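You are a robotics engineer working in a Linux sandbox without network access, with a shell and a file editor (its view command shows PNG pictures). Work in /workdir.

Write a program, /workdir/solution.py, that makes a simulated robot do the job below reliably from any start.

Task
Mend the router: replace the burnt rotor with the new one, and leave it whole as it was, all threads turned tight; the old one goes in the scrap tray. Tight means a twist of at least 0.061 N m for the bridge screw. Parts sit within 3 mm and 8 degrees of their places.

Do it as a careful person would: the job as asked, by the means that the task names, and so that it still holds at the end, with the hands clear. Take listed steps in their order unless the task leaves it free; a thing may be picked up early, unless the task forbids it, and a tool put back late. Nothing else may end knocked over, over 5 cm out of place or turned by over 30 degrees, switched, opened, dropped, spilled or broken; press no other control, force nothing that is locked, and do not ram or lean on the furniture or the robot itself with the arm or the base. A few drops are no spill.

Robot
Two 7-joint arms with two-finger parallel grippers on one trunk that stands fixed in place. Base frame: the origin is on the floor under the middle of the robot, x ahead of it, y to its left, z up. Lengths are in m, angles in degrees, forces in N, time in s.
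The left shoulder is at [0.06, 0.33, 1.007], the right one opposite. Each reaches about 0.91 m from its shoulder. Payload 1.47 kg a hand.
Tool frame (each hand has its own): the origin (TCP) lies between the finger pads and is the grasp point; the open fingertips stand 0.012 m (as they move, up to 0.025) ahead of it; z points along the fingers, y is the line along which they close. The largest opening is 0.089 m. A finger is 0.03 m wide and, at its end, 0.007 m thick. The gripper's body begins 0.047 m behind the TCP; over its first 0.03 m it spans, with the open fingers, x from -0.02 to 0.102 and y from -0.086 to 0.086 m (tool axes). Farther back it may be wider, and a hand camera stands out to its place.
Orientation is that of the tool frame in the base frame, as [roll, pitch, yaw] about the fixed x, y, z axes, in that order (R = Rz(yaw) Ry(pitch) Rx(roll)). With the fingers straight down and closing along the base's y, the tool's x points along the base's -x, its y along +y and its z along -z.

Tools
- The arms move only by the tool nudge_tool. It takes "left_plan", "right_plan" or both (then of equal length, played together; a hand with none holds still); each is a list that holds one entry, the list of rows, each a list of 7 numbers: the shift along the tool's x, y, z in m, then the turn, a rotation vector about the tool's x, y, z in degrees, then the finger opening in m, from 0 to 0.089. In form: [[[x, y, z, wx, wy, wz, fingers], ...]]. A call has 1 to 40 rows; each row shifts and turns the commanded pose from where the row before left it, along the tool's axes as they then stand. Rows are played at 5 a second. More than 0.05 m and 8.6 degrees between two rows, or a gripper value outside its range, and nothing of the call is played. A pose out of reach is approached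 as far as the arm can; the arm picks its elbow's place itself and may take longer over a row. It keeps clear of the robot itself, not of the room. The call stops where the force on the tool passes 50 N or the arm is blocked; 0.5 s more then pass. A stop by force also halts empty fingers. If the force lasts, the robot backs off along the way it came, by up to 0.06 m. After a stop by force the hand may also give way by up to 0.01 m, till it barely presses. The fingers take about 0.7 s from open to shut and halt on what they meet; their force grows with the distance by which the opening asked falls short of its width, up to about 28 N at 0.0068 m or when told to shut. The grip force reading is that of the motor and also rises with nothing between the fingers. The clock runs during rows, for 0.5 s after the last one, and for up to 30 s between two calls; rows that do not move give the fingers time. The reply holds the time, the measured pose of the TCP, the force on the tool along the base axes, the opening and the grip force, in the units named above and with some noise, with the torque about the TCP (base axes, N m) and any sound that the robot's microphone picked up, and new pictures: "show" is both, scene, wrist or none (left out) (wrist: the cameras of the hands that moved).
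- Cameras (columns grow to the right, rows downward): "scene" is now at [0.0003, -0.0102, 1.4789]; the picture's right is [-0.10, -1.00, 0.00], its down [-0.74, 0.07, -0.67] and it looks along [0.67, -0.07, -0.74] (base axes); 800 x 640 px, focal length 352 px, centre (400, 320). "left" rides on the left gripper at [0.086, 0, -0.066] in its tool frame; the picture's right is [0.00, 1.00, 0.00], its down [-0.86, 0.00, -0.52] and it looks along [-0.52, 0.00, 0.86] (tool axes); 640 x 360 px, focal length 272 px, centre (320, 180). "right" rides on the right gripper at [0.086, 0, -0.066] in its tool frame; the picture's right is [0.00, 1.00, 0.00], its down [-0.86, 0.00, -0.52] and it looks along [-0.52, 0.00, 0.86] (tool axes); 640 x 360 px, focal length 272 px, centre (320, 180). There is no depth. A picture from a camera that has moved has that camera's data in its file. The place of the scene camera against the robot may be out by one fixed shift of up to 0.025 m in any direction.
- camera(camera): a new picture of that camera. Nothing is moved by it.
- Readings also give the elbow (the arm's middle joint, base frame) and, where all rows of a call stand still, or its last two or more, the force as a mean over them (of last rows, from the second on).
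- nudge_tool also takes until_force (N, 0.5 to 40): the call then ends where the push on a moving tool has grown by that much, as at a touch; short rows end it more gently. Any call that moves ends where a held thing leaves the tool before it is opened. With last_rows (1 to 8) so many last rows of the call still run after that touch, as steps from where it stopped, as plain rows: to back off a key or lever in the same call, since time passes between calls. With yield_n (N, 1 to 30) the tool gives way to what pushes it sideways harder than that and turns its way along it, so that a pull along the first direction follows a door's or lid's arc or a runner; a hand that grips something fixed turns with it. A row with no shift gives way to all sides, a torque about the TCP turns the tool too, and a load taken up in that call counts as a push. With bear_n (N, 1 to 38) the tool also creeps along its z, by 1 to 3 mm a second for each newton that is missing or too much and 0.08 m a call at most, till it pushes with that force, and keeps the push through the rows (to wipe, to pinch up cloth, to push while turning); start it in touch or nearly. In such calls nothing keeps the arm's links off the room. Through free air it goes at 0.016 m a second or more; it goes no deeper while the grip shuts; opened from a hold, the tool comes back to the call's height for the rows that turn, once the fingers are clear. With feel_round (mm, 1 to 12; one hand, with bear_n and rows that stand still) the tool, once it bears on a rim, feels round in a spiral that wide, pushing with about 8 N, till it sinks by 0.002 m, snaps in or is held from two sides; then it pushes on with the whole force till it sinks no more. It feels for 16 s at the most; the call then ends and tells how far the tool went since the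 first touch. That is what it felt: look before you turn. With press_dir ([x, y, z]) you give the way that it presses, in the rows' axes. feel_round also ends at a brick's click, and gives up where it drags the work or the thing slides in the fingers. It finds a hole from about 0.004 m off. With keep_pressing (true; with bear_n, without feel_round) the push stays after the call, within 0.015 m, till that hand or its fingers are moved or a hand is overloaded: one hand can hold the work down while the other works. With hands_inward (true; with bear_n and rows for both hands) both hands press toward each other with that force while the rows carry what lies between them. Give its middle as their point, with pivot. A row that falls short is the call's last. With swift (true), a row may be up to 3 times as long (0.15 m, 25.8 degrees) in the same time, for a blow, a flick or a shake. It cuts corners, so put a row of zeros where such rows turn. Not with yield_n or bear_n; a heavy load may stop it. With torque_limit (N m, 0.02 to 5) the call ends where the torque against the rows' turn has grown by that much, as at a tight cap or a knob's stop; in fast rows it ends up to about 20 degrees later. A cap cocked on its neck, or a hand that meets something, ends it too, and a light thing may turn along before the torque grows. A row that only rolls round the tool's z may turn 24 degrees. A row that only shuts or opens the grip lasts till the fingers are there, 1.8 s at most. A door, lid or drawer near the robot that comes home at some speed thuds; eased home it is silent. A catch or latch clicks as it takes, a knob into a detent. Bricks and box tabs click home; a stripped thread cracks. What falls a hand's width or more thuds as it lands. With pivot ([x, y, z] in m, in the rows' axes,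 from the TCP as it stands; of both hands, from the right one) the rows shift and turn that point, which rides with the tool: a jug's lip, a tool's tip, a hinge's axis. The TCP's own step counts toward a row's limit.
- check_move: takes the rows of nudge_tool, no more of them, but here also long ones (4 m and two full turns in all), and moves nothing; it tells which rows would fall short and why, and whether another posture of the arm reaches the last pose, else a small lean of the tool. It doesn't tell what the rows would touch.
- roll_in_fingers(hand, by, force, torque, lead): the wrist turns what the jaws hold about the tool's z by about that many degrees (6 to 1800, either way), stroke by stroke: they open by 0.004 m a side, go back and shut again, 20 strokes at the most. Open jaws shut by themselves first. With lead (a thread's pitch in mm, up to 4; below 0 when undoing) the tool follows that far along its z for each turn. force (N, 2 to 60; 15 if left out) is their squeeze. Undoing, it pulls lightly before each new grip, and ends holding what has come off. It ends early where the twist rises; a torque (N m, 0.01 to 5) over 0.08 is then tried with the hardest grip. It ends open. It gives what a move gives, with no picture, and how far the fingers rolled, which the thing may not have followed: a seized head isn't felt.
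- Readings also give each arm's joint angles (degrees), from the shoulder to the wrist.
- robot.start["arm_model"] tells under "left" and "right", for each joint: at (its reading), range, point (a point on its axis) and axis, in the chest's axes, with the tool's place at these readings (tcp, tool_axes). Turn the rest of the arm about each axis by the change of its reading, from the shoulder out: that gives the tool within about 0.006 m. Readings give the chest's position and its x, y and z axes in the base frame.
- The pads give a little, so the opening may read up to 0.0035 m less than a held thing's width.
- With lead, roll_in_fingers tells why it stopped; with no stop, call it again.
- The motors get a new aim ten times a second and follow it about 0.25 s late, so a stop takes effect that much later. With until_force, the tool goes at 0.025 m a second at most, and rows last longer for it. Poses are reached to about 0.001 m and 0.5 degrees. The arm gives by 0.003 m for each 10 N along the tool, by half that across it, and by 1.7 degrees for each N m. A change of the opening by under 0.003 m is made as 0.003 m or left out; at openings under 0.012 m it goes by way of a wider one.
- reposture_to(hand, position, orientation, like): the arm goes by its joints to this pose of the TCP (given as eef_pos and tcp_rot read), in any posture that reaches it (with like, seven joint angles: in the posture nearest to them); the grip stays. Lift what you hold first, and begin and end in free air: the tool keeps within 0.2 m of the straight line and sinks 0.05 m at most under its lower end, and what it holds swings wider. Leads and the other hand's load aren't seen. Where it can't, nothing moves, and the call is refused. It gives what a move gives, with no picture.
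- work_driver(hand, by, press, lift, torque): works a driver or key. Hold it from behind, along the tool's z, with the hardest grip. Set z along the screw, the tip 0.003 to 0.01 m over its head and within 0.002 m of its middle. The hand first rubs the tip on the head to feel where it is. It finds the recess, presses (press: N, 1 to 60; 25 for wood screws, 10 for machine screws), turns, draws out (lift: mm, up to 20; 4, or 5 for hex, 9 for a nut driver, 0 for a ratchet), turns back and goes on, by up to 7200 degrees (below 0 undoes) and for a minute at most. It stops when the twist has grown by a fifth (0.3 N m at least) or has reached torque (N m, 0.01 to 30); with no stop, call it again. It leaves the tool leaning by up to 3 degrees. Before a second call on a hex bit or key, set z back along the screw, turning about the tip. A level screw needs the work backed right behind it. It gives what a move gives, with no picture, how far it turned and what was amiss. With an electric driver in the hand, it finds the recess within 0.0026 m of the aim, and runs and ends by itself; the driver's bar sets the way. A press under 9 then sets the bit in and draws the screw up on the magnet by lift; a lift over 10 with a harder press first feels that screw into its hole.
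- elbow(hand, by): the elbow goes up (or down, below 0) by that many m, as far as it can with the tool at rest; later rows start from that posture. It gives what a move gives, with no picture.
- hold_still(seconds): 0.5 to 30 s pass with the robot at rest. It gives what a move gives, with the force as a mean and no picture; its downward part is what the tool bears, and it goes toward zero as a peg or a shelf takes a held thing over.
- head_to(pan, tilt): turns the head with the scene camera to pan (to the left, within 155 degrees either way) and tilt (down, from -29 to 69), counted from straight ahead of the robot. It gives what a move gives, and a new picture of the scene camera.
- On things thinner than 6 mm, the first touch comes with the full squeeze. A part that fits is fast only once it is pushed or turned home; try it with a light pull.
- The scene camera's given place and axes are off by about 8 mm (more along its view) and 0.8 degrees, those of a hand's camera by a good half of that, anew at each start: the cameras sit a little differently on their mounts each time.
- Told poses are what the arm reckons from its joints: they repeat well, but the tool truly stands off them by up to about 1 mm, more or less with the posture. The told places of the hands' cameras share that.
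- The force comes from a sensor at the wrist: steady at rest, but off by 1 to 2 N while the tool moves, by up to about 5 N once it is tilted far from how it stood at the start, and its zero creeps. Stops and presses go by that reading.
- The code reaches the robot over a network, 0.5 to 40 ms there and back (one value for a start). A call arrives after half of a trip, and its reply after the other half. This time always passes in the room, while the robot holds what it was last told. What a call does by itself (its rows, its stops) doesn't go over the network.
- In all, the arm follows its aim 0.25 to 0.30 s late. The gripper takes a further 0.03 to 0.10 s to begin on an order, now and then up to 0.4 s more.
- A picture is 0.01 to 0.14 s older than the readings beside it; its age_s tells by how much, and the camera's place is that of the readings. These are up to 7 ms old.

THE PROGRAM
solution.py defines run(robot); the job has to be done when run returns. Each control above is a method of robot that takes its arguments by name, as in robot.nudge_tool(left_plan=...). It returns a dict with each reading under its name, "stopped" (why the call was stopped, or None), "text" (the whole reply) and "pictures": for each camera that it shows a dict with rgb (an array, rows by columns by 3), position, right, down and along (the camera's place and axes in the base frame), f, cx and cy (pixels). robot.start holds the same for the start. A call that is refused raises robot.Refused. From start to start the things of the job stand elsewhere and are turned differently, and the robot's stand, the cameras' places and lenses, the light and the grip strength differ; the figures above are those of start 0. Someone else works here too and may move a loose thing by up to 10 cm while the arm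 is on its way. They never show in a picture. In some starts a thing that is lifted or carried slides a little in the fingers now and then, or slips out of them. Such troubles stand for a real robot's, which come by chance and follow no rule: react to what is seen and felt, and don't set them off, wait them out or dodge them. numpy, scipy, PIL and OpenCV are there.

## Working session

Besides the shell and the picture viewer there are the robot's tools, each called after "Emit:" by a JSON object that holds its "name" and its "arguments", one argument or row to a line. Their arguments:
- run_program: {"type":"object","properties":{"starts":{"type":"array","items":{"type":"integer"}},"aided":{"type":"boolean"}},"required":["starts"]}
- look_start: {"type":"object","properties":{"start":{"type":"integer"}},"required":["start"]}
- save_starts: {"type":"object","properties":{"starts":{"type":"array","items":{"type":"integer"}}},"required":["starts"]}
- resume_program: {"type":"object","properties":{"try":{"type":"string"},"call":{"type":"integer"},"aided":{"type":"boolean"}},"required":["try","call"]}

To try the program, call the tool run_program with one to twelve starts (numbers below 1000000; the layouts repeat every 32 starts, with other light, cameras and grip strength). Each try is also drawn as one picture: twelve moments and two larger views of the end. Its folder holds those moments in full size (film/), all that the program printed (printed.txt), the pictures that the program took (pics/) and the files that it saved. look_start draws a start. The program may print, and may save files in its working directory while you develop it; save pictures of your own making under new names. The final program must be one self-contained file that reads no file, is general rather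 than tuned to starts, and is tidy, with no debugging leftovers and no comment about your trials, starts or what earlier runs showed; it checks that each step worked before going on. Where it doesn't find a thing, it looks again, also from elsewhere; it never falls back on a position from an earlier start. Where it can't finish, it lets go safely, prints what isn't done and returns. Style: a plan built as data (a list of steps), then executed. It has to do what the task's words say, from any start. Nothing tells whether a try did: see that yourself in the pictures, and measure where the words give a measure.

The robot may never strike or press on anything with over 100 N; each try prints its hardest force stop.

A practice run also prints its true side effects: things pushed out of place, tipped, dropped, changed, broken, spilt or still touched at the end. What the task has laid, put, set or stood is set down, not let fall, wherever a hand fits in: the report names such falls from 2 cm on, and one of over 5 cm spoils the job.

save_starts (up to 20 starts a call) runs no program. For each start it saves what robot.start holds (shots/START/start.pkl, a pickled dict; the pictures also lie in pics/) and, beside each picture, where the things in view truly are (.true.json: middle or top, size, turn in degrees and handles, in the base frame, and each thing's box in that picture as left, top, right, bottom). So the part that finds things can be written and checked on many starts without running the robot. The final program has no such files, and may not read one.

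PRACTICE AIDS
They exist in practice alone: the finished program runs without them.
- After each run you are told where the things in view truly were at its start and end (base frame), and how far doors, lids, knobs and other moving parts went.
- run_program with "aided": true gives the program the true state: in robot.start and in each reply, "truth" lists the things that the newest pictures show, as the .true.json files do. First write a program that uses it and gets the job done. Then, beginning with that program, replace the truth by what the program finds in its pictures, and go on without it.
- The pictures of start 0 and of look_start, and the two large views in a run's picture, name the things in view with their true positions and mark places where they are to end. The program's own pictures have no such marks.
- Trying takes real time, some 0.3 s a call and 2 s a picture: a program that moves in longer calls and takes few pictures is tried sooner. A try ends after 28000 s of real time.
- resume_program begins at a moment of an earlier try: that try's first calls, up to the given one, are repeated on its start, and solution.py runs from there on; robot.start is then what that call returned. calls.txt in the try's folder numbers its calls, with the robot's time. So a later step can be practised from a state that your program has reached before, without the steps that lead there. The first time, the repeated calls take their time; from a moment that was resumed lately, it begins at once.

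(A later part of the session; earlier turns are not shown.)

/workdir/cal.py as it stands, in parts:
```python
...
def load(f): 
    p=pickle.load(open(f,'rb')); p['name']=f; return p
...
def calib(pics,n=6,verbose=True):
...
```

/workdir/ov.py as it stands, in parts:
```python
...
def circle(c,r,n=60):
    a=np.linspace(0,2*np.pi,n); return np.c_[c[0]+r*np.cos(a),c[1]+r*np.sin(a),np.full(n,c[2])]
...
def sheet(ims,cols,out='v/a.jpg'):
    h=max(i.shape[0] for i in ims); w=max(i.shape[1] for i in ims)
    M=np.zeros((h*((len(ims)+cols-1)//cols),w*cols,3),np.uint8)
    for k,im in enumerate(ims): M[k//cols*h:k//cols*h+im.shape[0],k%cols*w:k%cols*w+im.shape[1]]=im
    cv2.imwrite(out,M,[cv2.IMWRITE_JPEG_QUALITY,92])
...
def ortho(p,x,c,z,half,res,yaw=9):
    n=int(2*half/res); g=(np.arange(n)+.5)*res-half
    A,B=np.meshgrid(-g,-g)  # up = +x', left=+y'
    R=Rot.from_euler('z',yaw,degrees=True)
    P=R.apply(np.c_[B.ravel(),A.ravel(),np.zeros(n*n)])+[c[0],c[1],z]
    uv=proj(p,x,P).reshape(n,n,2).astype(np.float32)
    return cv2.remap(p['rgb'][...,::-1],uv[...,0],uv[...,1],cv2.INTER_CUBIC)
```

Emit:
{"name": "run_program", "arguments": {
  "starts": [2,7,9,12,14,17],
  "aided": true
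}}

```text
start 2: the program ran to its end; ended at 68 s after 45 calls; force stops 0; side effects: none; picture: runs/020_start2/film.png
truly, at the start (base frame, m): new rotor middle [0.758, 0.012, 0.8], turned -115.0 degrees; router cap middle [0.649, 0.044, 0.856], turned -81.0 degrees; scrap tray inside top [0.586, -0.231, 0.744], turned -47.0 degrees; scrap tray middle [0.586, -0.231, 0.754], turned -47.0 degrees
truly, at the end (base frame, m): new rotor middle [0.758, 0.012, 0.8], turned -115.0 degrees; router cap middle [0.649, 0.044, 0.856], turned -81.0 degrees; scrap tray inside top [0.586, -0.231, 0.744], turned -47.0 degrees; hex screwdriver middle [0.732, -0.166, 0.808], turned -81.0 degrees; leaflet middle [0.949, 0.01, 0.873], turned -82.0 degrees; scrap tray middle [0.586, -0.231, 0.754], turned -47.0 degrees
 25.3
rot            l [0.67   0.0518 0.95  ] e [ 0.3 -0.4  0. ] [ 0.  -0.3  0.1] F [-0.4  0.3  0.3] T [-0.04 -0.07  0.  ] g 0.0888 0.0 J7 -63.0   t 28.7
rot            l [0.6698 0.0518 0.9496] e [ 0.1 -0.4 -0.4] [ 0.  -0.2  0.1] F [-0.1  0.1  0.3] T [-0.01 -0.01  0.  ] g 0.0888 0.0 J7 -148.4   t 32.1
open           l [0.6491 0.0445 0.8657] e [ 0.1  0.5 -0.3] [-0.1 -0.   0. ] F [ 0.1 -0.2  0.5] T [0.03 0.01 0.  ] g 0.0888 0.2 J7 -148.2   t 33.9
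shut           l [0.6492 0.0441 0.8662] e [0.2 0.1 0.2] [-0.1 -0.   0. ] F [-0.1 -0.1  0.7] T [ 0.03 -0.02  0.  ] g 0.0659 21.0 J7 -148.2   t 38.2
d 1            l [0.6492 0.0441 0.8662] e [ 0.4 -0.9  0.2] [-0.1 -0.   0. ] F [ 0.  -2.6  0.8] T [0.02 0.   0.02] g 0.0659 21.0 J7 -148.2   t 39.8
      0.07 -2.24
d -1           l [0.6492 0.0441 0.8662] e [0.  1.1 0.2] [-0.1 -0.   0. ] F [-0.2  2.1  0.9] T [ 0.03 -0.01 -0.03] g 0.0659 20.1 J7 -148.2   t 41.4
      0.07 1.0
d 0            l [0.6492 0.0441 0.8662] e [0.2 0.1 0.2] [-0.1 -0.   0. ] F [0.  0.4 0.7] T [ 0.06 -0.02  0.  ] g 0.0659 20.7 J7 -148.2   t 42.9
      0.07 0.84
shut           l [0.6487 0.0435 0.8661] e [-0.3 -0.5  0.1] [ 0.1  0.  -0.1] F [-3.8  1.1  1.2] T [ 0.09 -0.06  0.  ] g 0.0659 21.1 J7 -64.1   t 50.8
d 1            l [0.6487 0.0436 0.8661] e [ 0.7 -0.2  0.1] [-0.   0.  -0.1] F [-0.4 -0.5  0. ] T [ 0.14 -0.02  0.  ] g 0.0659 20.8 J7 -64.1   t 52.4
      0.36 0.55
d -1           l [0.6487 0.0436 0.8661] e [-1.3 -0.6  0.1] [-0.   0.  -0.1] F [-3.3 -0.6  1. ] T [ 0.13 -0.08  0.03] g 0.0659 20.3 J7 -64.1   t 54.0
      0.36 3.25
d 0            l [0.6487 0.0436 0.8661] e [-0.3 -0.4  0.1] [-0.   0.  -0.1] F [-3.2 -0.5  0.7] T [ 0.11 -0.08  0.03] g 0.0659 20.8 J7 -64.1   t 55.5
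      0.36 3.27
pop            l [0.6489 0.0441 0.878 ] e [-0.1  0.1  0. ] [-0.1 -0.  -0.1] F [ 0.3 -0.1 -0.5] T [0.03 0.04 0.  ] g 0.0659 21.3 J7 -64.0 pop  t 56.9
up             l [0.6489 0.044  0.9531] e [-0.1  0.   0.1] [-0.1 -0.  -0.1] F [0.2 0.1 0.3] T [-0.01  0.02 -0.01] g 0.0659 20.3 J7 -62.4   t 58.3
MOVED router cap [0.649 0.044 0.856] [0.649 0.044 0.943] 58.3
down           l [0.6487 0.044  0.8844] e [-0.3  0.  -0.6] [-0.1 -0.  -0.1] F [-0.2 -0.3 -0.3] T [ 0.05 -0.04  0.  ] g 0.0659 21.0 J7 -64.2   t 60.3
push           l [0.6487 0.0434 0.8656] e [-0.3 -0.6  7.6] [-0.2 -0.  -0.1] F [-7.6  3.1 12.3] T [ 0.04  0.19 -0.03] g 0.0659 20.6 J7 -64.4 snap  t 63.6
[([0.649, 0.044, 0.856], -81.0, 0)]
[([0.649, 0.044, 0.856], -81.0, 0)]
real 63.255918979644775 1798269970.9059389

start 7: the program ran to its end; ended at 67 s after 45 calls; force stops 0; side effects: none; picture: runs/020_start7/film.png
truly, at the start (base frame, m): new rotor middle [0.55, 0.06, 0.8], turned -15.0 degrees; router cap middle [0.549, 0.144, 0.856], turned -81.0 degrees; scrap tray inside top [0.532, -0.13, 0.744], turned -73.0 degrees; hex screwdriver middle [0.632, -0.066, 0.808], turned -81.0 degrees; scrap tray middle [0.532, -0.13, 0.754], turned -73.0 degrees
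truly, at the end (base frame, m): new rotor middle [0.55, 0.06, 0.8], turned -15.0 degrees; router cap middle [0.549, 0.144, 0.856], turned -81.0 degrees; scrap tray inside top [0.532, -0.13, 0.744], turned -73.0 degrees; hex screwdriver middle [0.632, -0.066, 0.808], turned -81.0 degrees; leaflet middle [0.825, 0.264, 0.873], turned -63.0 degrees; scrap tray middle [0.532, -0.13, 0.754], turned -73.0 degrees
 T [-0.05 -0.02  0.01] g 0.0887 0.0 J7 -59.1   t 28.9
rot            l [0.5501 0.0603 0.9495] e [ 0.1  0.3 -0.5] [0.1 0.  0. ] F [ 0.2  0.2 -0.1] T [-0.04  0.03  0.01] g 0.0887 0.1 J7 -146.2   t 32.3
open           l [0.5489 0.144  0.8658] e [-0.1  0.  -0.2] [0.1 0.  0. ] F [ 0.5  0.1 -0.1] T [-0.02  0.09  0.02] g 0.0887 0.0 J7 -154.9   t 34.5
shut           l [0.5489 0.144  0.8661] e [-0.1  0.   0.1] [0.2 0.  0. ] F [0.3 0.2 0.3] T [-0.03  0.05  0.03] g 0.0661 27.4 J7 -154.8   t 38.8
d 1            l [0.5489 0.1441 0.8661] e [ 0.1 -0.9  0.1] [0.1 0.  0. ] F [ 0.6 -2.3  0. ] T [-0.05  0.02  0.05] g 0.0661 27.8 J7 -154.8   t 40.4
      0.11 -2.1
d -1           l [0.5489 0.144  0.8661] e [-0.3  1.   0.1] [0.2 0.  0. ] F [-0.3  2.7  0.4] T [-0.03  0.01  0.01] g 0.0661 28.0 J7 -154.8   t 42.0
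      0.02 1.93
d 0            l [0.5489 0.144  0.8661] e [-0.1  0.   0.1] [0.2 0.  0. ] F [0.3 0.8 0.1] T [-0.05  0.03  0.03] g 0.0661 27.8 J7 -154.8   t 43.5
      0.02 1.07
shut           l [0.5487 0.1438 0.8661] e [-0.3 -0.2  0.1] [-0.1  0.1  0.2] F [0.  0.3 0.3] T [-0.04 -0.02  0.01] g 0.0661 28.0 J7 -69.4   t 51.4
d 1            l [0.5486 0.1438 0.8661] e [ 0.6 -0.   0.1] [-0.1  0.1  0.2] F [ 2.6 -0.4  0.4] T [-0.02 -0.01  0.02] g 0.0661 27.4 J7 -69.3   t 53.0
      0.43 -2.58
d -1           l [0.5487 0.1438 0.8661] e [-1.3 -0.4  0.1] [-0.1  0.1  0.2] F [-2.6  0.5  1.2] T [-0.02 -0.07  0.01] g 0.0661 27.7 J7 -69.4   t 54.5
      0.33 2.45
d 0            l [0.5487 0.1438 0.8661] e [-0.3 -0.2  0.1] [-0.1  0.1  0.2] F [-0.3  0.3  0.2] T [-0.04 -0.05  0.01] g 0.0661 27.3 J7 -69.4   t 56.1
      0.33 0.26
pop            l [0.5488 0.1442 0.8779] e [-0.2  0.2 -0.1] [-0.1  0.2  0.2] F [ 0.4  0.2 -0.2] T [-0.05  0.07  0.02] g 0.0661 28.0 J7 -68.8 pop  t 57.5
up             l [0.5489 0.1441 0.9531] e [-0.1  0.1  0.1] [-0.1  0.2  0.2] F [ 0.1  0.2 -0.1] T [-0.05  0.02  0.01] g 0.0661 27.6 J7 -65.6   t 58.9
MOVED router cap [0.549 0.144 0.856] [0.549 0.144 0.943] 58.9
down           l [0.549  0.1443 0.8846] e [ 0.   0.3 -0.4] [-0.1  0.1  0.2] F [ 0.   0.2 -0.4] T [-0.05  0.    0.02] g 0.0661 27.6 J7 -68.8   t 60.9
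push           l [0.5488 0.1441 0.8662] e [0. 0. 0.] [-0.   0.2 -0. ] F [ 1.   0.  -1.8] T [-0.1  -0.01  0.07] g 0.0661 27.9 J7 -69.4 snap stopped in row 14 (left hand): the force on the tool changed by as much as was asked; the commanded pose now l t 64.5
[([0.549, 0.144, 0.856], -81.0, 0)]
[([0.549, 0.144, 0.856], -81.0, 0)]
real 62.457191467285156 1798269969.92223

start 9: the program ran to its end; ended at 67 s after 45 calls; force stops 0; side effects: none; picture: runs/020_start9/film.png
truly, at the start (base frame, m): new rotor middle [0.574, 0.037, 0.8], turned -125.0 degrees; router cap middle [0.649, 0.044, 0.856], turned -81.0 degrees; scrap tray inside top [0.592, -0.279, 0.744], turned -53.0 degrees
truly, at the end (base frame, m): new rotor middle [0.574, 0.037, 0.8], turned -125.0 degrees; router cap middle [0.649, 0.044, 0.857], turned -81.0 degrees; scrap tray inside top [0.592, -0.279, 0.744], turned -53.0 degrees; hex screwdriver middle [0.732, -0.165, 0.808], turned -81.0 degrees; leaflet middle [1.0, -0.019, 0.873], turned -62.0 degrees; scrap tray middle [0.592, -0.279, 0.754], turned -53.0 degrees
 [ 0.03 -0.03  0.  ] g 0.0887 0.0 J7 22.1   t 24.7
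rot            l [0.574  0.0373 0.9506] e [-0.   0.3  0.6] [0.3 0.1 0. ] F [0.2 0.2 0. ] T [-0.03  0.01  0.  ] g 0.0887 0.1 J7 -61.3   t 28.1
rot            l [0.574  0.0377 0.9501] e [-0.   0.7  0.1] [0.1 0.  0. ] F [-0.2  0.3  0. ] T [-0.04 -0.04 -0.01] g 0.0887 0.1 J7 -147.2   t 31.5
open           l [0.6493 0.0444 0.8664] e [0.3 0.4 0.4] [0.1 0.  0. ] F [ 0.3 -0.1  0. ] T [ 0.01  0.04 -0.01] g 0.0887 0.0 J7 -152.7   t 33.4
shut           l [0.6493 0.0446 0.8665] e [0.3 0.6 0.5] [0.1 0.  0. ] F [ 0.2  0.  -0.1] T [ 0.    0.03 -0.01] g 0.066 28.0 J7 -152.7   t 37.7
d 1            l [0.6493 0.0446 0.8665] e [ 0.5 -0.4  0.5] [0.1 0.  0. ] F [ 0.5  0.1 -0.1] T [-0.01  0.07 -0.01] g 0.066 27.8 J7 -152.7   t 39.2
      0.55 0.1
d -1           l [0.6493 0.0446 0.8665] e [0.1 1.6 0.5] [0.1 0.  0.1] F [0.3 2.7 0.3] T [-0.03  0.03 -0.02] g 0.066 27.9 J7 -152.7   t 40.8
      0.55 2.05
d 0            l [0.6493 0.0446 0.8665] e [0.3 0.6 0.5] [0.1 0.  0.1] F [0.2 2.5 0.1] T [ 0.01  0.02 -0.02] g 0.066 27.8 J7 -152.7   t 42.3
      0.55 2.6
shut           l [0.6489 0.0443 0.8658] e [-0.1  0.3 -0.2] [-0.1  0.1 -0.1] F [-0.1 -0.1  0.4] T [ 0.   -0.01  0.  ] g 0.066 27.7 J7 -69.1   t 50.1
d 1            l [0.6488 0.0443 0.8658] e [ 0.8  0.5 -0.2] [-0.1 -0.  -0.1] F [ 2.6 -1.   0.4] T [-0.04  0.    0.  ] g 0.066 27.6 J7 -69.1   t 51.7
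      0.15 -2.41
d -1           l [0.6489 0.0443 0.8659] e [-1.1  0.1 -0.1] [-0.1  0.1 -0.2] F [-3.2  0.9  0.9] T [-0.02 -0.09 -0.02] g 0.066 28.1 J7 -69.1   t 53.2
      0.05 2.86
d 0            l [0.6489 0.0443 0.8659] e [-0.1  0.3 -0.1] [-0.1  0.1 -0.2] F [-0.2  0.4  0. ] T [-0.07 -0.01 -0.01] g 0.066 27.8 J7 -69.1   t 54.8
      0.05 0.31
pop            l [0.6495 0.0441 0.8784] e [0.5 0.1 0.4] [-0.1  0.1 -0.1] F [-0.2  0.1 -0.3] T [-0.02 -0.04 -0.01] g 0.066 27.9 J7 -68.7 pop  t 56.2
up             l [0.6493 0.0443 0.9533] e [0.3 0.3 0.3] [-0.1  0.1 -0.1] F [ 0.2  0.5 -0.3] T [-0.08  0.03 -0.01] g 0.066 27.8 J7 -66.4   t 57.5
MOVED router cap [0.649 0.044 0.856] [0.649 0.044 0.944] 57.5
down           l [0.649  0.0442 0.8848] e [ 0.   0.2 -0.2] [-0.1  0.1 -0.2] F [ 0.1  0.3 -0.1] T [-0.06  0.02  0.  ] g 0.066 27.6 J7 -68.6   t 59.5
push           l [0.6494 0.0442 0.8669] e [0.4 0.2 8.9] [-0.1  0.1 -0.2] F [-5.4  2.7 13. ] T [ 0.08  0.3  -0.03] g 0.066 27.9 J7 -68.9   t 62.8
[([0.649, 0.044, 0.857], -81.0, 0)]
[([0.649, 0.044, 0.857], -81.0, 0)]
real 58.787816762924194 1798269988.218956

start 12: the program ran to its end; ended at 68 s after 45 calls; force stops 0; side effects: none; picture: runs/020_start12/film.png
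truly, at the start (base frame, m): new rotor middle [0.766, 0.285, 0.8], turned -62.0 degrees; router cap middle [0.649, 0.094, 0.856], turned -81.0 degrees; scrap tray inside top [0.592, -0.215, 0.744], turned -54.0 degrees; scrap tray middle [0.592, -0.215, 0.754], turned -54.0 degrees; hex screwdriver middle [0.732, -0.115, 0.808], turned -81.0 degrees
truly, at the end (base frame, m): new rotor middle [0.766, 0.285, 0.8], turned -62.0 degrees; router cap middle [0.649, 0.094, 0.857], turned -81.0 degrees; scrap tray inside top [0.592, -0.215, 0.744], turned -54.0 degrees; hex screwdriver middle [0.732, -0.115, 0.808], turned -81.0 degrees; leaflet middle [0.932, 0.103, 0.873], turned -90.0 degrees; scrap tray middle [0.592, -0.215, 0.754], turned -54.0 degrees; large carton middle [0.111, -0.764, 0.768], turned -81.0 degrees
7 0.1 J7 -3.5   t 25.1
rot            l [0.7285 0.2874 0.9498] e [-0.1  0.  -0.2] [-0.   0.   0.1] F [-0.3 -0.2 -0.3] T [ 0.04 -0.04  0.  ] g 0.0887 0.0 J7 -90.4   t 28.5
rot            l [0.7286 0.2868 0.9503] e [-0.  -0.6  0.3] [ 0.1 -0.1  0. ] F [-0.2 -0.3  0. ] T [ 0.06 -0.01  0.  ] g 0.0887 0.0 J7 -175.9   t 31.8
open           l [0.6491 0.094  0.866 ] e [0.1 0.  0. ] [ 0.1 -0.1  0. ] F [ 0.  -1.  -0.2] T [0.15 0.01 0.  ] g 0.0887 0.1 J7 -158.6   t 34.6
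shut           l [0.6491 0.094  0.8664] e [0.1 0.  0.4] [ 0.1 -0.1  0.1] F [ 0.1 -0.8 -0.1] T [0.11 0.02 0.  ] g 0.066 27.9 J7 -158.6   t 38.8
d 1            l [0.6491 0.094  0.8664] e [ 0.3 -1.   0.4] [ 0.1 -0.1  0. ] F [ 0.3 -3.  -0.3] T [0.06 0.   0.02] g 0.066 27.4 J7 -158.6   t 40.4
      -0.02 -2.58
d -1           l [0.6491 0.094  0.8664] e [-0.1  1.   0.4] [ 0.1 -0.1  0.1] F [-0.4  1.7 -0.2] T [ 0.07  0.01 -0.02] g 0.066 27.5 J7 -158.6   t 41.9
      -0.02 0.55
d 0            l [0.6491 0.094  0.8664] e [0.1 0.  0.4] [ 0.1 -0.1  0. ] F [ 0.2 -0.1 -0.2] T [ 0.11  0.03 -0.01] g 0.066 27.7 J7 -158.6   t 43.5
      -0.02 0.42
shut           l [0.6485 0.0935 0.8668] e [-0.5 -0.5  0.8] [-0.   0.1  0.1] F [-4.5  0.4  2.4] T [ 0.12 -0.08  0.01] g 0.066 27.9 J7 -75.0   t 51.2
d 1            l [0.6484 0.0936 0.8668] e [ 0.4 -0.2  0.8] [-0.   0.1  0.1] F [-1.2 -0.3  2.4] T [ 0.1  -0.08  0.  ] g 0.066 27.5 J7 -75.0   t 52.8
      0.66 1.26
d -1           l [0.6485 0.0936 0.8668] e [-1.5 -0.6  0.8] [0.1 0.1 0. ] F [-3.6  0.8  3.3] T [ 0.04 -0.04 -0.02] g 0.066 27.6 J7 -75.0   t 54.3
      0.56 3.8
d 0            l [0.6485 0.0936 0.8668] e [-0.5 -0.4  0.8] [0.1 0.1 0.1] F [-3.9  0.4  3.3] T [ 0.1  -0.07  0.  ] g 0.066 28.0 J7 -75.0   t 55.9
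      0.56 3.87
pop            l [0.6488 0.0938 0.8779] e [-0.2 -0.2 -0.1] [-0.   0.1  0.1] F [ 0.2 -0.6 -0.5] T [ 0.1   0.03 -0.01] g 0.066 28.6 J7 -74.6 pop  t 57.2
up             l [0.6486 0.0944 0.9531] e [-0.4  0.4  0.1] [-0.   0.1  0.1] F [ 0.2 -0.6 -0.7] T [ 0.1   0.04 -0.01] g 0.066 27.9 J7 -72.2   t 58.6
MOVED router cap [0.649 0.094 0.856] [0.649 0.095 0.942] 58.6
down           l [0.6486 0.0939 0.8844] e [-0.4 -0.1 -0.6] [-0.1 -0.2  0. ] F [ 0.  -0.1 -0.3] T [0.01 0.02 0.  ] g 0.066 27.2 J7 -74.3   t 60.7
push           l [0.6491 0.0936 0.8677] e [ 0.1 -0.4  9.7] [-0.1 -0.   0. ] F [-6.4  1.2 13.5] T [ 0.12  0.35 -0.02] g 0.066 27.9 J7 -74.6   t 64.0
[([0.649, 0.094, 0.857], -81.0, 0)]
[([0.649, 0.094, 0.857], -81.0, 0)]
real 62.44131112098694 1798269970.0115812

start 14: the program ran to its end; ended at 67 s after 45 calls; force stops 0; side effects: none; picture: runs/020_start14/film.png
truly, at the start (base frame, m): new rotor middle [0.622, 0.23, 0.8], turned 4.0 degrees; router cap middle [0.599, 0.144, 0.856], turned -81.0 degrees; scrap tray inside top [0.515, -0.031, 0.744], turned -48.0 degrees; hex screwdriver middle [0.682, -0.066, 0.808], turned -81.0 degrees; scrap tray middle [0.515, -0.031, 0.754], turned -48.0 degrees
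truly, at the end (base frame, m): new rotor middle [0.622, 0.23, 0.8], turned 4.0 degrees; router cap middle [0.599, 0.144, 0.856], turned -81.0 degrees; scrap tray inside top [0.515, -0.031, 0.744], turned -48.0 degrees; hex screwdriver middle [0.682, -0.066, 0.808], turned -81.0 degrees; scrap tray middle [0.515, -0.031, 0.754], turned -48.0 degrees; leaflet middle [0.895, 0.218, 0.873], turned -79.0 degrees; large carton middle [0.061, -0.714, 0.768], turned -81.0 degrees
.01  0.01] g 0.0888 0.1 J7 -8.9   t 25.2
rot            l [0.6221 0.2298 0.9506] e [ 0.1 -0.2  0.6] [-0.   0.1  0. ] F [ 0.1  0.  -0.1] T [-0.01 -0.01  0.  ] g 0.0888 0.0 J7 -91.2   t 28.6
rot            l [0.622  0.23   0.9505] e [-0.   0.   0.5] [0.1 0.  0.1] F [ 0.1 -0.1  0. ] T [0.01 0.01 0.  ] g 0.0888 0.0 J7 -174.1   t 32.0
open           l [0.5991 0.1437 0.8658] e [ 0.1 -0.3 -0.2] [0.1 0.  0.1] F [ 0.1 -0.2  0. ] T [ 0.03  0.02 -0.01] g 0.0888 0.1 J7 -167.9   t 34.1
shut           l [0.5991 0.1441 0.8663] e [0.1 0.1 0.3] [ 0.2 -0.1  0.2] F [ 0.1 -0.1  0. ] T [0.   0.01 0.  ] g 0.066 27.6 J7 -167.8   t 38.4
d 1            l [0.5991 0.1441 0.8663] e [ 0.3 -0.9  0.3] [ 0.1 -0.1  0.2] F [ 1.4 -2.4  0. ] T [-0.02  0.01  0.02] g 0.066 27.6 J7 -167.9   t 40.0
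      0.08 -2.23
d -1           l [0.5991 0.1441 0.8663] e [-0.1  1.1  0.3] [0.1 0.  0.2] F [-1.2  2.1  0.3] T [-0.04  0.   -0.03] g 0.066 28.0 J7 -167.8   t 41.5
      0.08 1.62
d 0            l [0.5991 0.1441 0.8663] e [0.1 0.1 0.3] [0.1 0.  0.2] F [ 0.   0.5 -0.1] T [-0.03  0.02  0.  ] g 0.066 28.7 J7 -167.8   t 43.1
      0.08 0.73
shut           l [0.5984 0.1439 0.8663] e [-0.6 -0.1  0.3] [-0.   0.1 -0.2] F [-0.1 -0.1 -0.1] T [ 0.02 -0.02  0.01] g 0.066 27.5 J7 -85.6   t 50.9
d 1            l [0.5984 0.1439 0.8663] e [0.4 0.1 0.3] [-0.   0.1 -0.2] F [-0.1  0.   0. ] T [ 0.02 -0.01  0.01] g 0.066 27.6 J7 -85.6   t 52.5
      0.61 0.21
d -1           l [0.5985 0.1439 0.8663] e [-1.5 -0.3  0.3] [-0.   0.2 -0.2] F [-3.   0.1  0.7] T [ 0.01 -0.07  0.02] g 0.066 28.1 J7 -85.6   t 54.0
      0.51 2.85
d 0            l [0.5985 0.1439 0.8663] e [-0.5 -0.1  0.3] [-0.   0.2 -0.2] F [-2.9  0.1  0.7] T [ 0.02 -0.05  0.01] g 0.066 27.5 J7 -85.6   t 55.6
      0.51 2.84
pop            l [0.5994 0.1444 0.8782] e [0.4 0.4 0.2] [-0.1 -0.  -0.1] F [ 0.1 -0.2 -0.6] T [ 0.04  0.01 -0.01] g 0.066 27.3 J7 -85.5 pop  t 56.9
up             l [0.5992 0.1438 0.9532] e [ 0.2 -0.2  0.2] [-0.1 -0.  -0.1] F [ 0.  -0.2 -0.7] T [0.04 0.01 0.01] g 0.066 27.6 J7 -82.6   t 58.3
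MOVED router cap [0.599 0.144 0.856] [0.599 0.144 0.943] 58.3
down           l [0.5994 0.1441 0.8854] e [0.4 0.1 0.4] [-0.1 -0.1 -0.1] F [ 0.1 -0.1 -0.6] T [0.01 0.   0.  ] g 0.066 27.8 J7 -84.8   t 60.3
push           l [0.5994 0.1441 0.8668] e [0.4 0.1 8.8] [-0.1  0.2 -0.1] F [-6.5  1.1 14.9] T [ 0.07  0.36 -0.01] g 0.066 27.7 J7 -86.1   t 63.6
[([0.599, 0.144, 0.857], -81.0, 0)]
[([0.599, 0.144, 0.856], -81.0, 0)]
real 59.63403534889221 1798269990.044372

start 17: the program ran to its end; ended at 74 s after 46 calls; force stops 0; side effects: none; picture: runs/020_start17/film.png
truly, at the start (base frame, m): new rotor middle [0.679, -0.031, 0.8], turned 107.0 degrees; router cap middle [0.649, 0.044, 0.856], turned -81.0 degrees; scrap tray inside top [0.586, -0.282, 0.744], turned -101.0 degrees; scrap tray middle [0.586, -0.282, 0.754], turned -101.0 degrees; hex screwdriver middle [0.732, -0.166, 0.808], turned -81.0 degrees
truly, at the end (base frame, m): new rotor middle [0.679, -0.031, 0.8], turned 107.0 degrees; router cap middle [0.649, 0.044, 0.857], turned -81.0 degrees; scrap tray inside top [0.586, -0.282, 0.744], turned -101.0 degrees; hex screwdriver middle [0.732, -0.166, 0.808], turned -81.0 degrees; leaflet middle [0.983, -0.043, 0.873], turned -84.0 degrees; scrap tray middle [0.586, -0.282, 0.754], turned -101.0 degrees
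 t 32.9
rot            l [ 0.6388 -0.0072  0.9502] e [0.  0.3 0.2] [ 0.  -0.2  0.2] F [-0.1  0.1  0. ] T [ 0.   -0.02  0.01] g 0.0888 0.0 J7 -51.9   t 36.2
rot            l [ 0.6393 -0.0072  0.9499] e [ 0.5  0.3 -0.1] [ 0.  -0.1  0.2] F [-0.1 -0.2  0.1] T [ 0.03 -0.01  0.  ] g 0.0888 0.0 J7 -137.0   t 39.5
open           l [0.6494 0.0445 0.8659] e [ 0.4  0.5 -0.1] [-0.   0.1  0.2] F [-0.1 -0.1  0.2] T [ 0.01 -0.01  0.01] g 0.0888 0.0 J7 -141.4   t 41.5
shut           l [0.6495 0.0438 0.8666] e [ 0.5 -0.2  0.6] [-0.1  0.1  0.2] F [-0.2 -0.1  0.1] T [ 0.01 -0.02  0.01] g 0.066 25.0 J7 -141.4   t 45.6
d 1            l [0.6495 0.0438 0.8666] e [ 0.7 -1.2  0.6] [-0.1 -0.   0.2] F [ 0.8 -2.5  0.2] T [ 0.02 -0.02  0.03] g 0.066 24.5 J7 -141.4   t 47.1
      -0.28 -2.41
d -1           l [0.6495 0.0437 0.8666] e [0.3 0.7 0.6] [-0.   0.1  0.2] F [-1.3  2.3  0.4] T [-0.01 -0.03 -0.01] g 0.066 24.9 J7 -141.4   t 48.7
      -0.37 1.49
d 0            l [0.6495 0.0438 0.8667] e [ 0.5 -0.2  0.7] [-0.   0.1  0.2] F [-0.2  0.4  0.2] T [ 0.01 -0.02  0.02] g 0.066 25.0 J7 -141.4   t 50.2
      -0.28 0.65
shut           l [0.6481 0.0438 0.8666] e [-0.9 -0.2  0.6] [-0.2  0.2  0.1] F [-3.4  0.9  1. ] T [ 0.01 -0.06  0.02] g 0.066 24.8 J7 -58.1   t 57.9
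d 1            l [0.6481 0.0438 0.8666] e [ 0.1 -0.   0.6] [-0.2  0.2  0.1] F [-0.3  0.   0.1] T [ 0.01 -0.01  0.  ] g 0.066 24.2 J7 -58.1   t 59.4
      0.92 0.42
d -1           l [0.649  0.0436 0.8665] e [-1.  -0.6  0.5] [-0.3  0.4 -0. ] F [-2.9 -0.6  0.6] T [-0.01  0.08  0.  ] g 0.066 24.5 J7 -58.2 pop  t 60.9
      0.06 2.94
d 0            l [0.649  0.0435 0.8665] e [ 0.  -0.5  0.5] [-0.2  0.4  0.1] F [-2.8  0.3  0.8] T [0.01 0.08 0.01] g 0.066 25.2 J7 -58.1   t 62.5
      0.08 2.7
pop            l [0.6495 0.0439 0.8783] e [ 0.5 -0.1  0.3] [-0.2  0.2  0.1] F [-0.2  0.  -0.6] T [ 0.01 -0.02  0.  ] g 0.066 24.3 J7 -58.0   t 63.8
up             l [0.649  0.0444 0.9536] e [0.  0.4 0.6] [-0.1 -0.   0.1] F [ 0.  -0.1 -0.6] T [ 0.01 -0.01  0.  ] g 0.066 24.8 J7 -57.3   t 65.1
MOVED router cap [0.649 0.044 0.856] [0.649 0.045 0.943] 65.1
down           l [0.6491 0.0442 0.8856] e [0.1 0.2 0.6] [-0.1 -0.   0.1] F [ 0.   0.  -0.2] T [-0.01 -0.01  0.  ] g 0.066 24.8 J7 -57.5   t 67.0
push           l [0.6489 0.0436 0.8671] e [-0.1 -0.4  9.1] [-0.2  0.1 -0. ] F [-6.2  1.8 12.4] T [0.07 0.28 0.  ] g 0.066 25.4 J7 -57.6   t 70.4
[([0.649, 0.044, 0.857], -81.0, 0)]
[([0.649, 0.044, 0.857], -81.0, 0)]
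real 66.39019012451172 1798269969.9169269
```

```bash
cd /workdir; cat > pm.py <<'E'
import sys,cv2,numpy as np,pickle
out,cols,sc=sys.argv[1],int(sys.argv[2]),float(sys.argv[3]); ims=[]
for f in sys.argv[4:]:
    crop=None
    if '@' in f: f,c=f.split('@'); crop=[int(x) for x in c.split(',')]
    im=pickle.load(open(f,'rb'))['rgb'][...,::-1].copy() if f.endswith('pkl') else cv2.imread(f)
    if crop: im=im[crop[1]:crop[3],crop[0]:crop[2]]
    im=cv2.resize(im,None,fx=sc,fy=sc,interpolation=cv2.INTER_CUBIC if sc>1 else cv2.INTER_AREA)
    cv2.putText(im,f.replace('runs/','').replace('/pics',''),(3,12),0,0.4,(0,255,255),1); ims.append(im)
h=max(i.shape[0] for i in ims); w=max(i.shape[1] for i in ims)
M=np.zeros((h*((len(ims)+cols-1)//cols),w*cols,3),np.uint8)
for k,im in enumerate(ims): M[k//cols*h:k//cols*h+im.shape[0],k%cols*w:k%cols*w+im.shape[1]]=im
cv2.imwrite(out,M,[cv2.IMWRITE_JPEG_QUALITY,90])
E
python3 pm.py v/a.jpg 3 0.8 runs/020_start9/{surveyR,surveyL,cal0,cal1,cal2,cal3,cal4,cal5,rot0,rot1,rot2,capheld}.pkl
```

```text
(no output)
```

View /workdir/v/a.jpg

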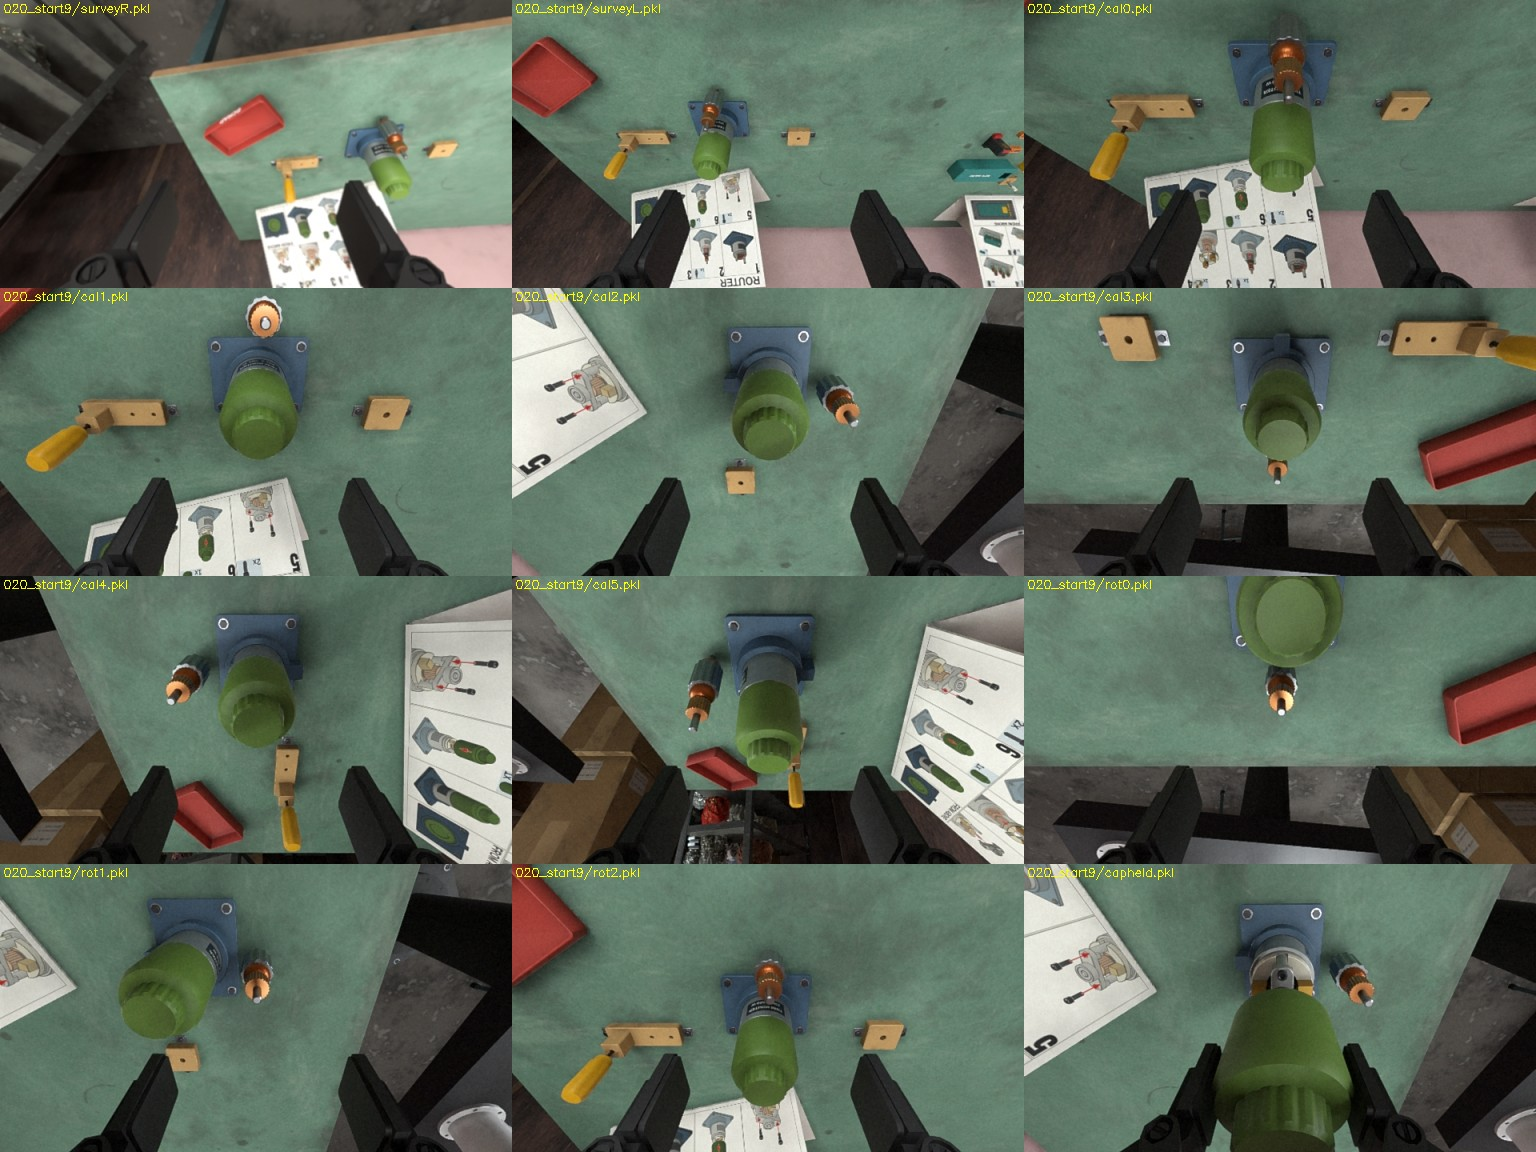

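```bash
cd /workdir; cat > t.py <<'E'
from ov import *
import time
for s in (2,7,9,12,14,17):
    pics=[load(f) for f in sorted(glob.glob(f'runs/020_start{s}/cal*.pkl'))]
    t=time.time(); x=calib(pics); print(time.time()-t)
    pics+=[load(f) for f in sorted(glob.glob(f'runs/020_start{s}/rot*.pkl')+glob.glob(f'runs/020_start{s}/surveyL.pkl'))]
    x=calib(pics); np.save(f'x{s}L.npy',x)
s=9; x=np.load('x9L.npy'); c=np.array([0.6487,0.0441])
ims=[]
for k in range(6):
    p=load(f'runs/020_start{s}/cal{k}.pkl'); im=ortho(p,x,c,0.748,0.075,0.0003)
    for i in range(-7,8):
        for j in range(-7,8): cv2.circle(im,(int(250+i*0.01/0.0003),int(250+j*0.01/0.0003)),1,(0,255,255),-1)
    ims.append(im)
sheet(ims,3)
E
python3 t.py
```

```text
8 215 x mm [  1.2383   2.1501 -14.9214] deg [0.0859 0.4678 0.2003] [] med 0.1582081460612734
0.3388192653656006
25 759 x mm [ 1.628  -0.8594 -3.1618] deg [0.0303 0.4102 0.1816] [] med 0.15910842155375884
6 160 x mm [-0.4022 -1.1884 12.7844] deg [-0.0732 -0.6221  0.1217] [] med 0.296125022230399
0.3946874141693115
25 643 x mm [-2.5219  1.0215  7.3044] deg [ 0.0091 -0.2954 -0.0185] [] med 0.2441814765456439
7 171 x mm [  0.2986   4.7467 -31.3228] deg [-0.29   -0.423  -0.0678] [] med 0.21272459754771886
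0.355379581451416
21 458 x mm [-0.7014 -1.4136 -4.6023] deg [-0.2439 -0.2952 -0.0659] [] med 0.20795858277428497
8 141 x mm [-3.5736 -4.4817 19.435 ] deg [ 0.0708 -0.2421  0.0911] [] med 0.1721826066154224
0.27670717239379883
16 307 x mm [-3.013  -2.292   4.3188] deg [-0.0501 -0.2695 -0.0388] [] med 0.23257198878791846
10 248 x mm [-5.1348  2.2031 -1.5446] deg [ 0.4862 -0.0393  0.3982] [] med 0.20906241999125413
0.39482617378234863
30 875 x mm [-5.2371  3.5472 -4.0582] deg [ 0.5719 -0.0076  0.3608] [] med 0.17336529946492746
8 243 x mm [-0.6112 -9.6181 39.7893] deg [0.0457 0.741  0.1379] [] med 0.1981846842395999
0.4169738292694092
22 782 x mm [ 3.8099 -1.56    5.6173] deg [0.0544 0.1061 0.3056] [] med 0.1864189256672377
```

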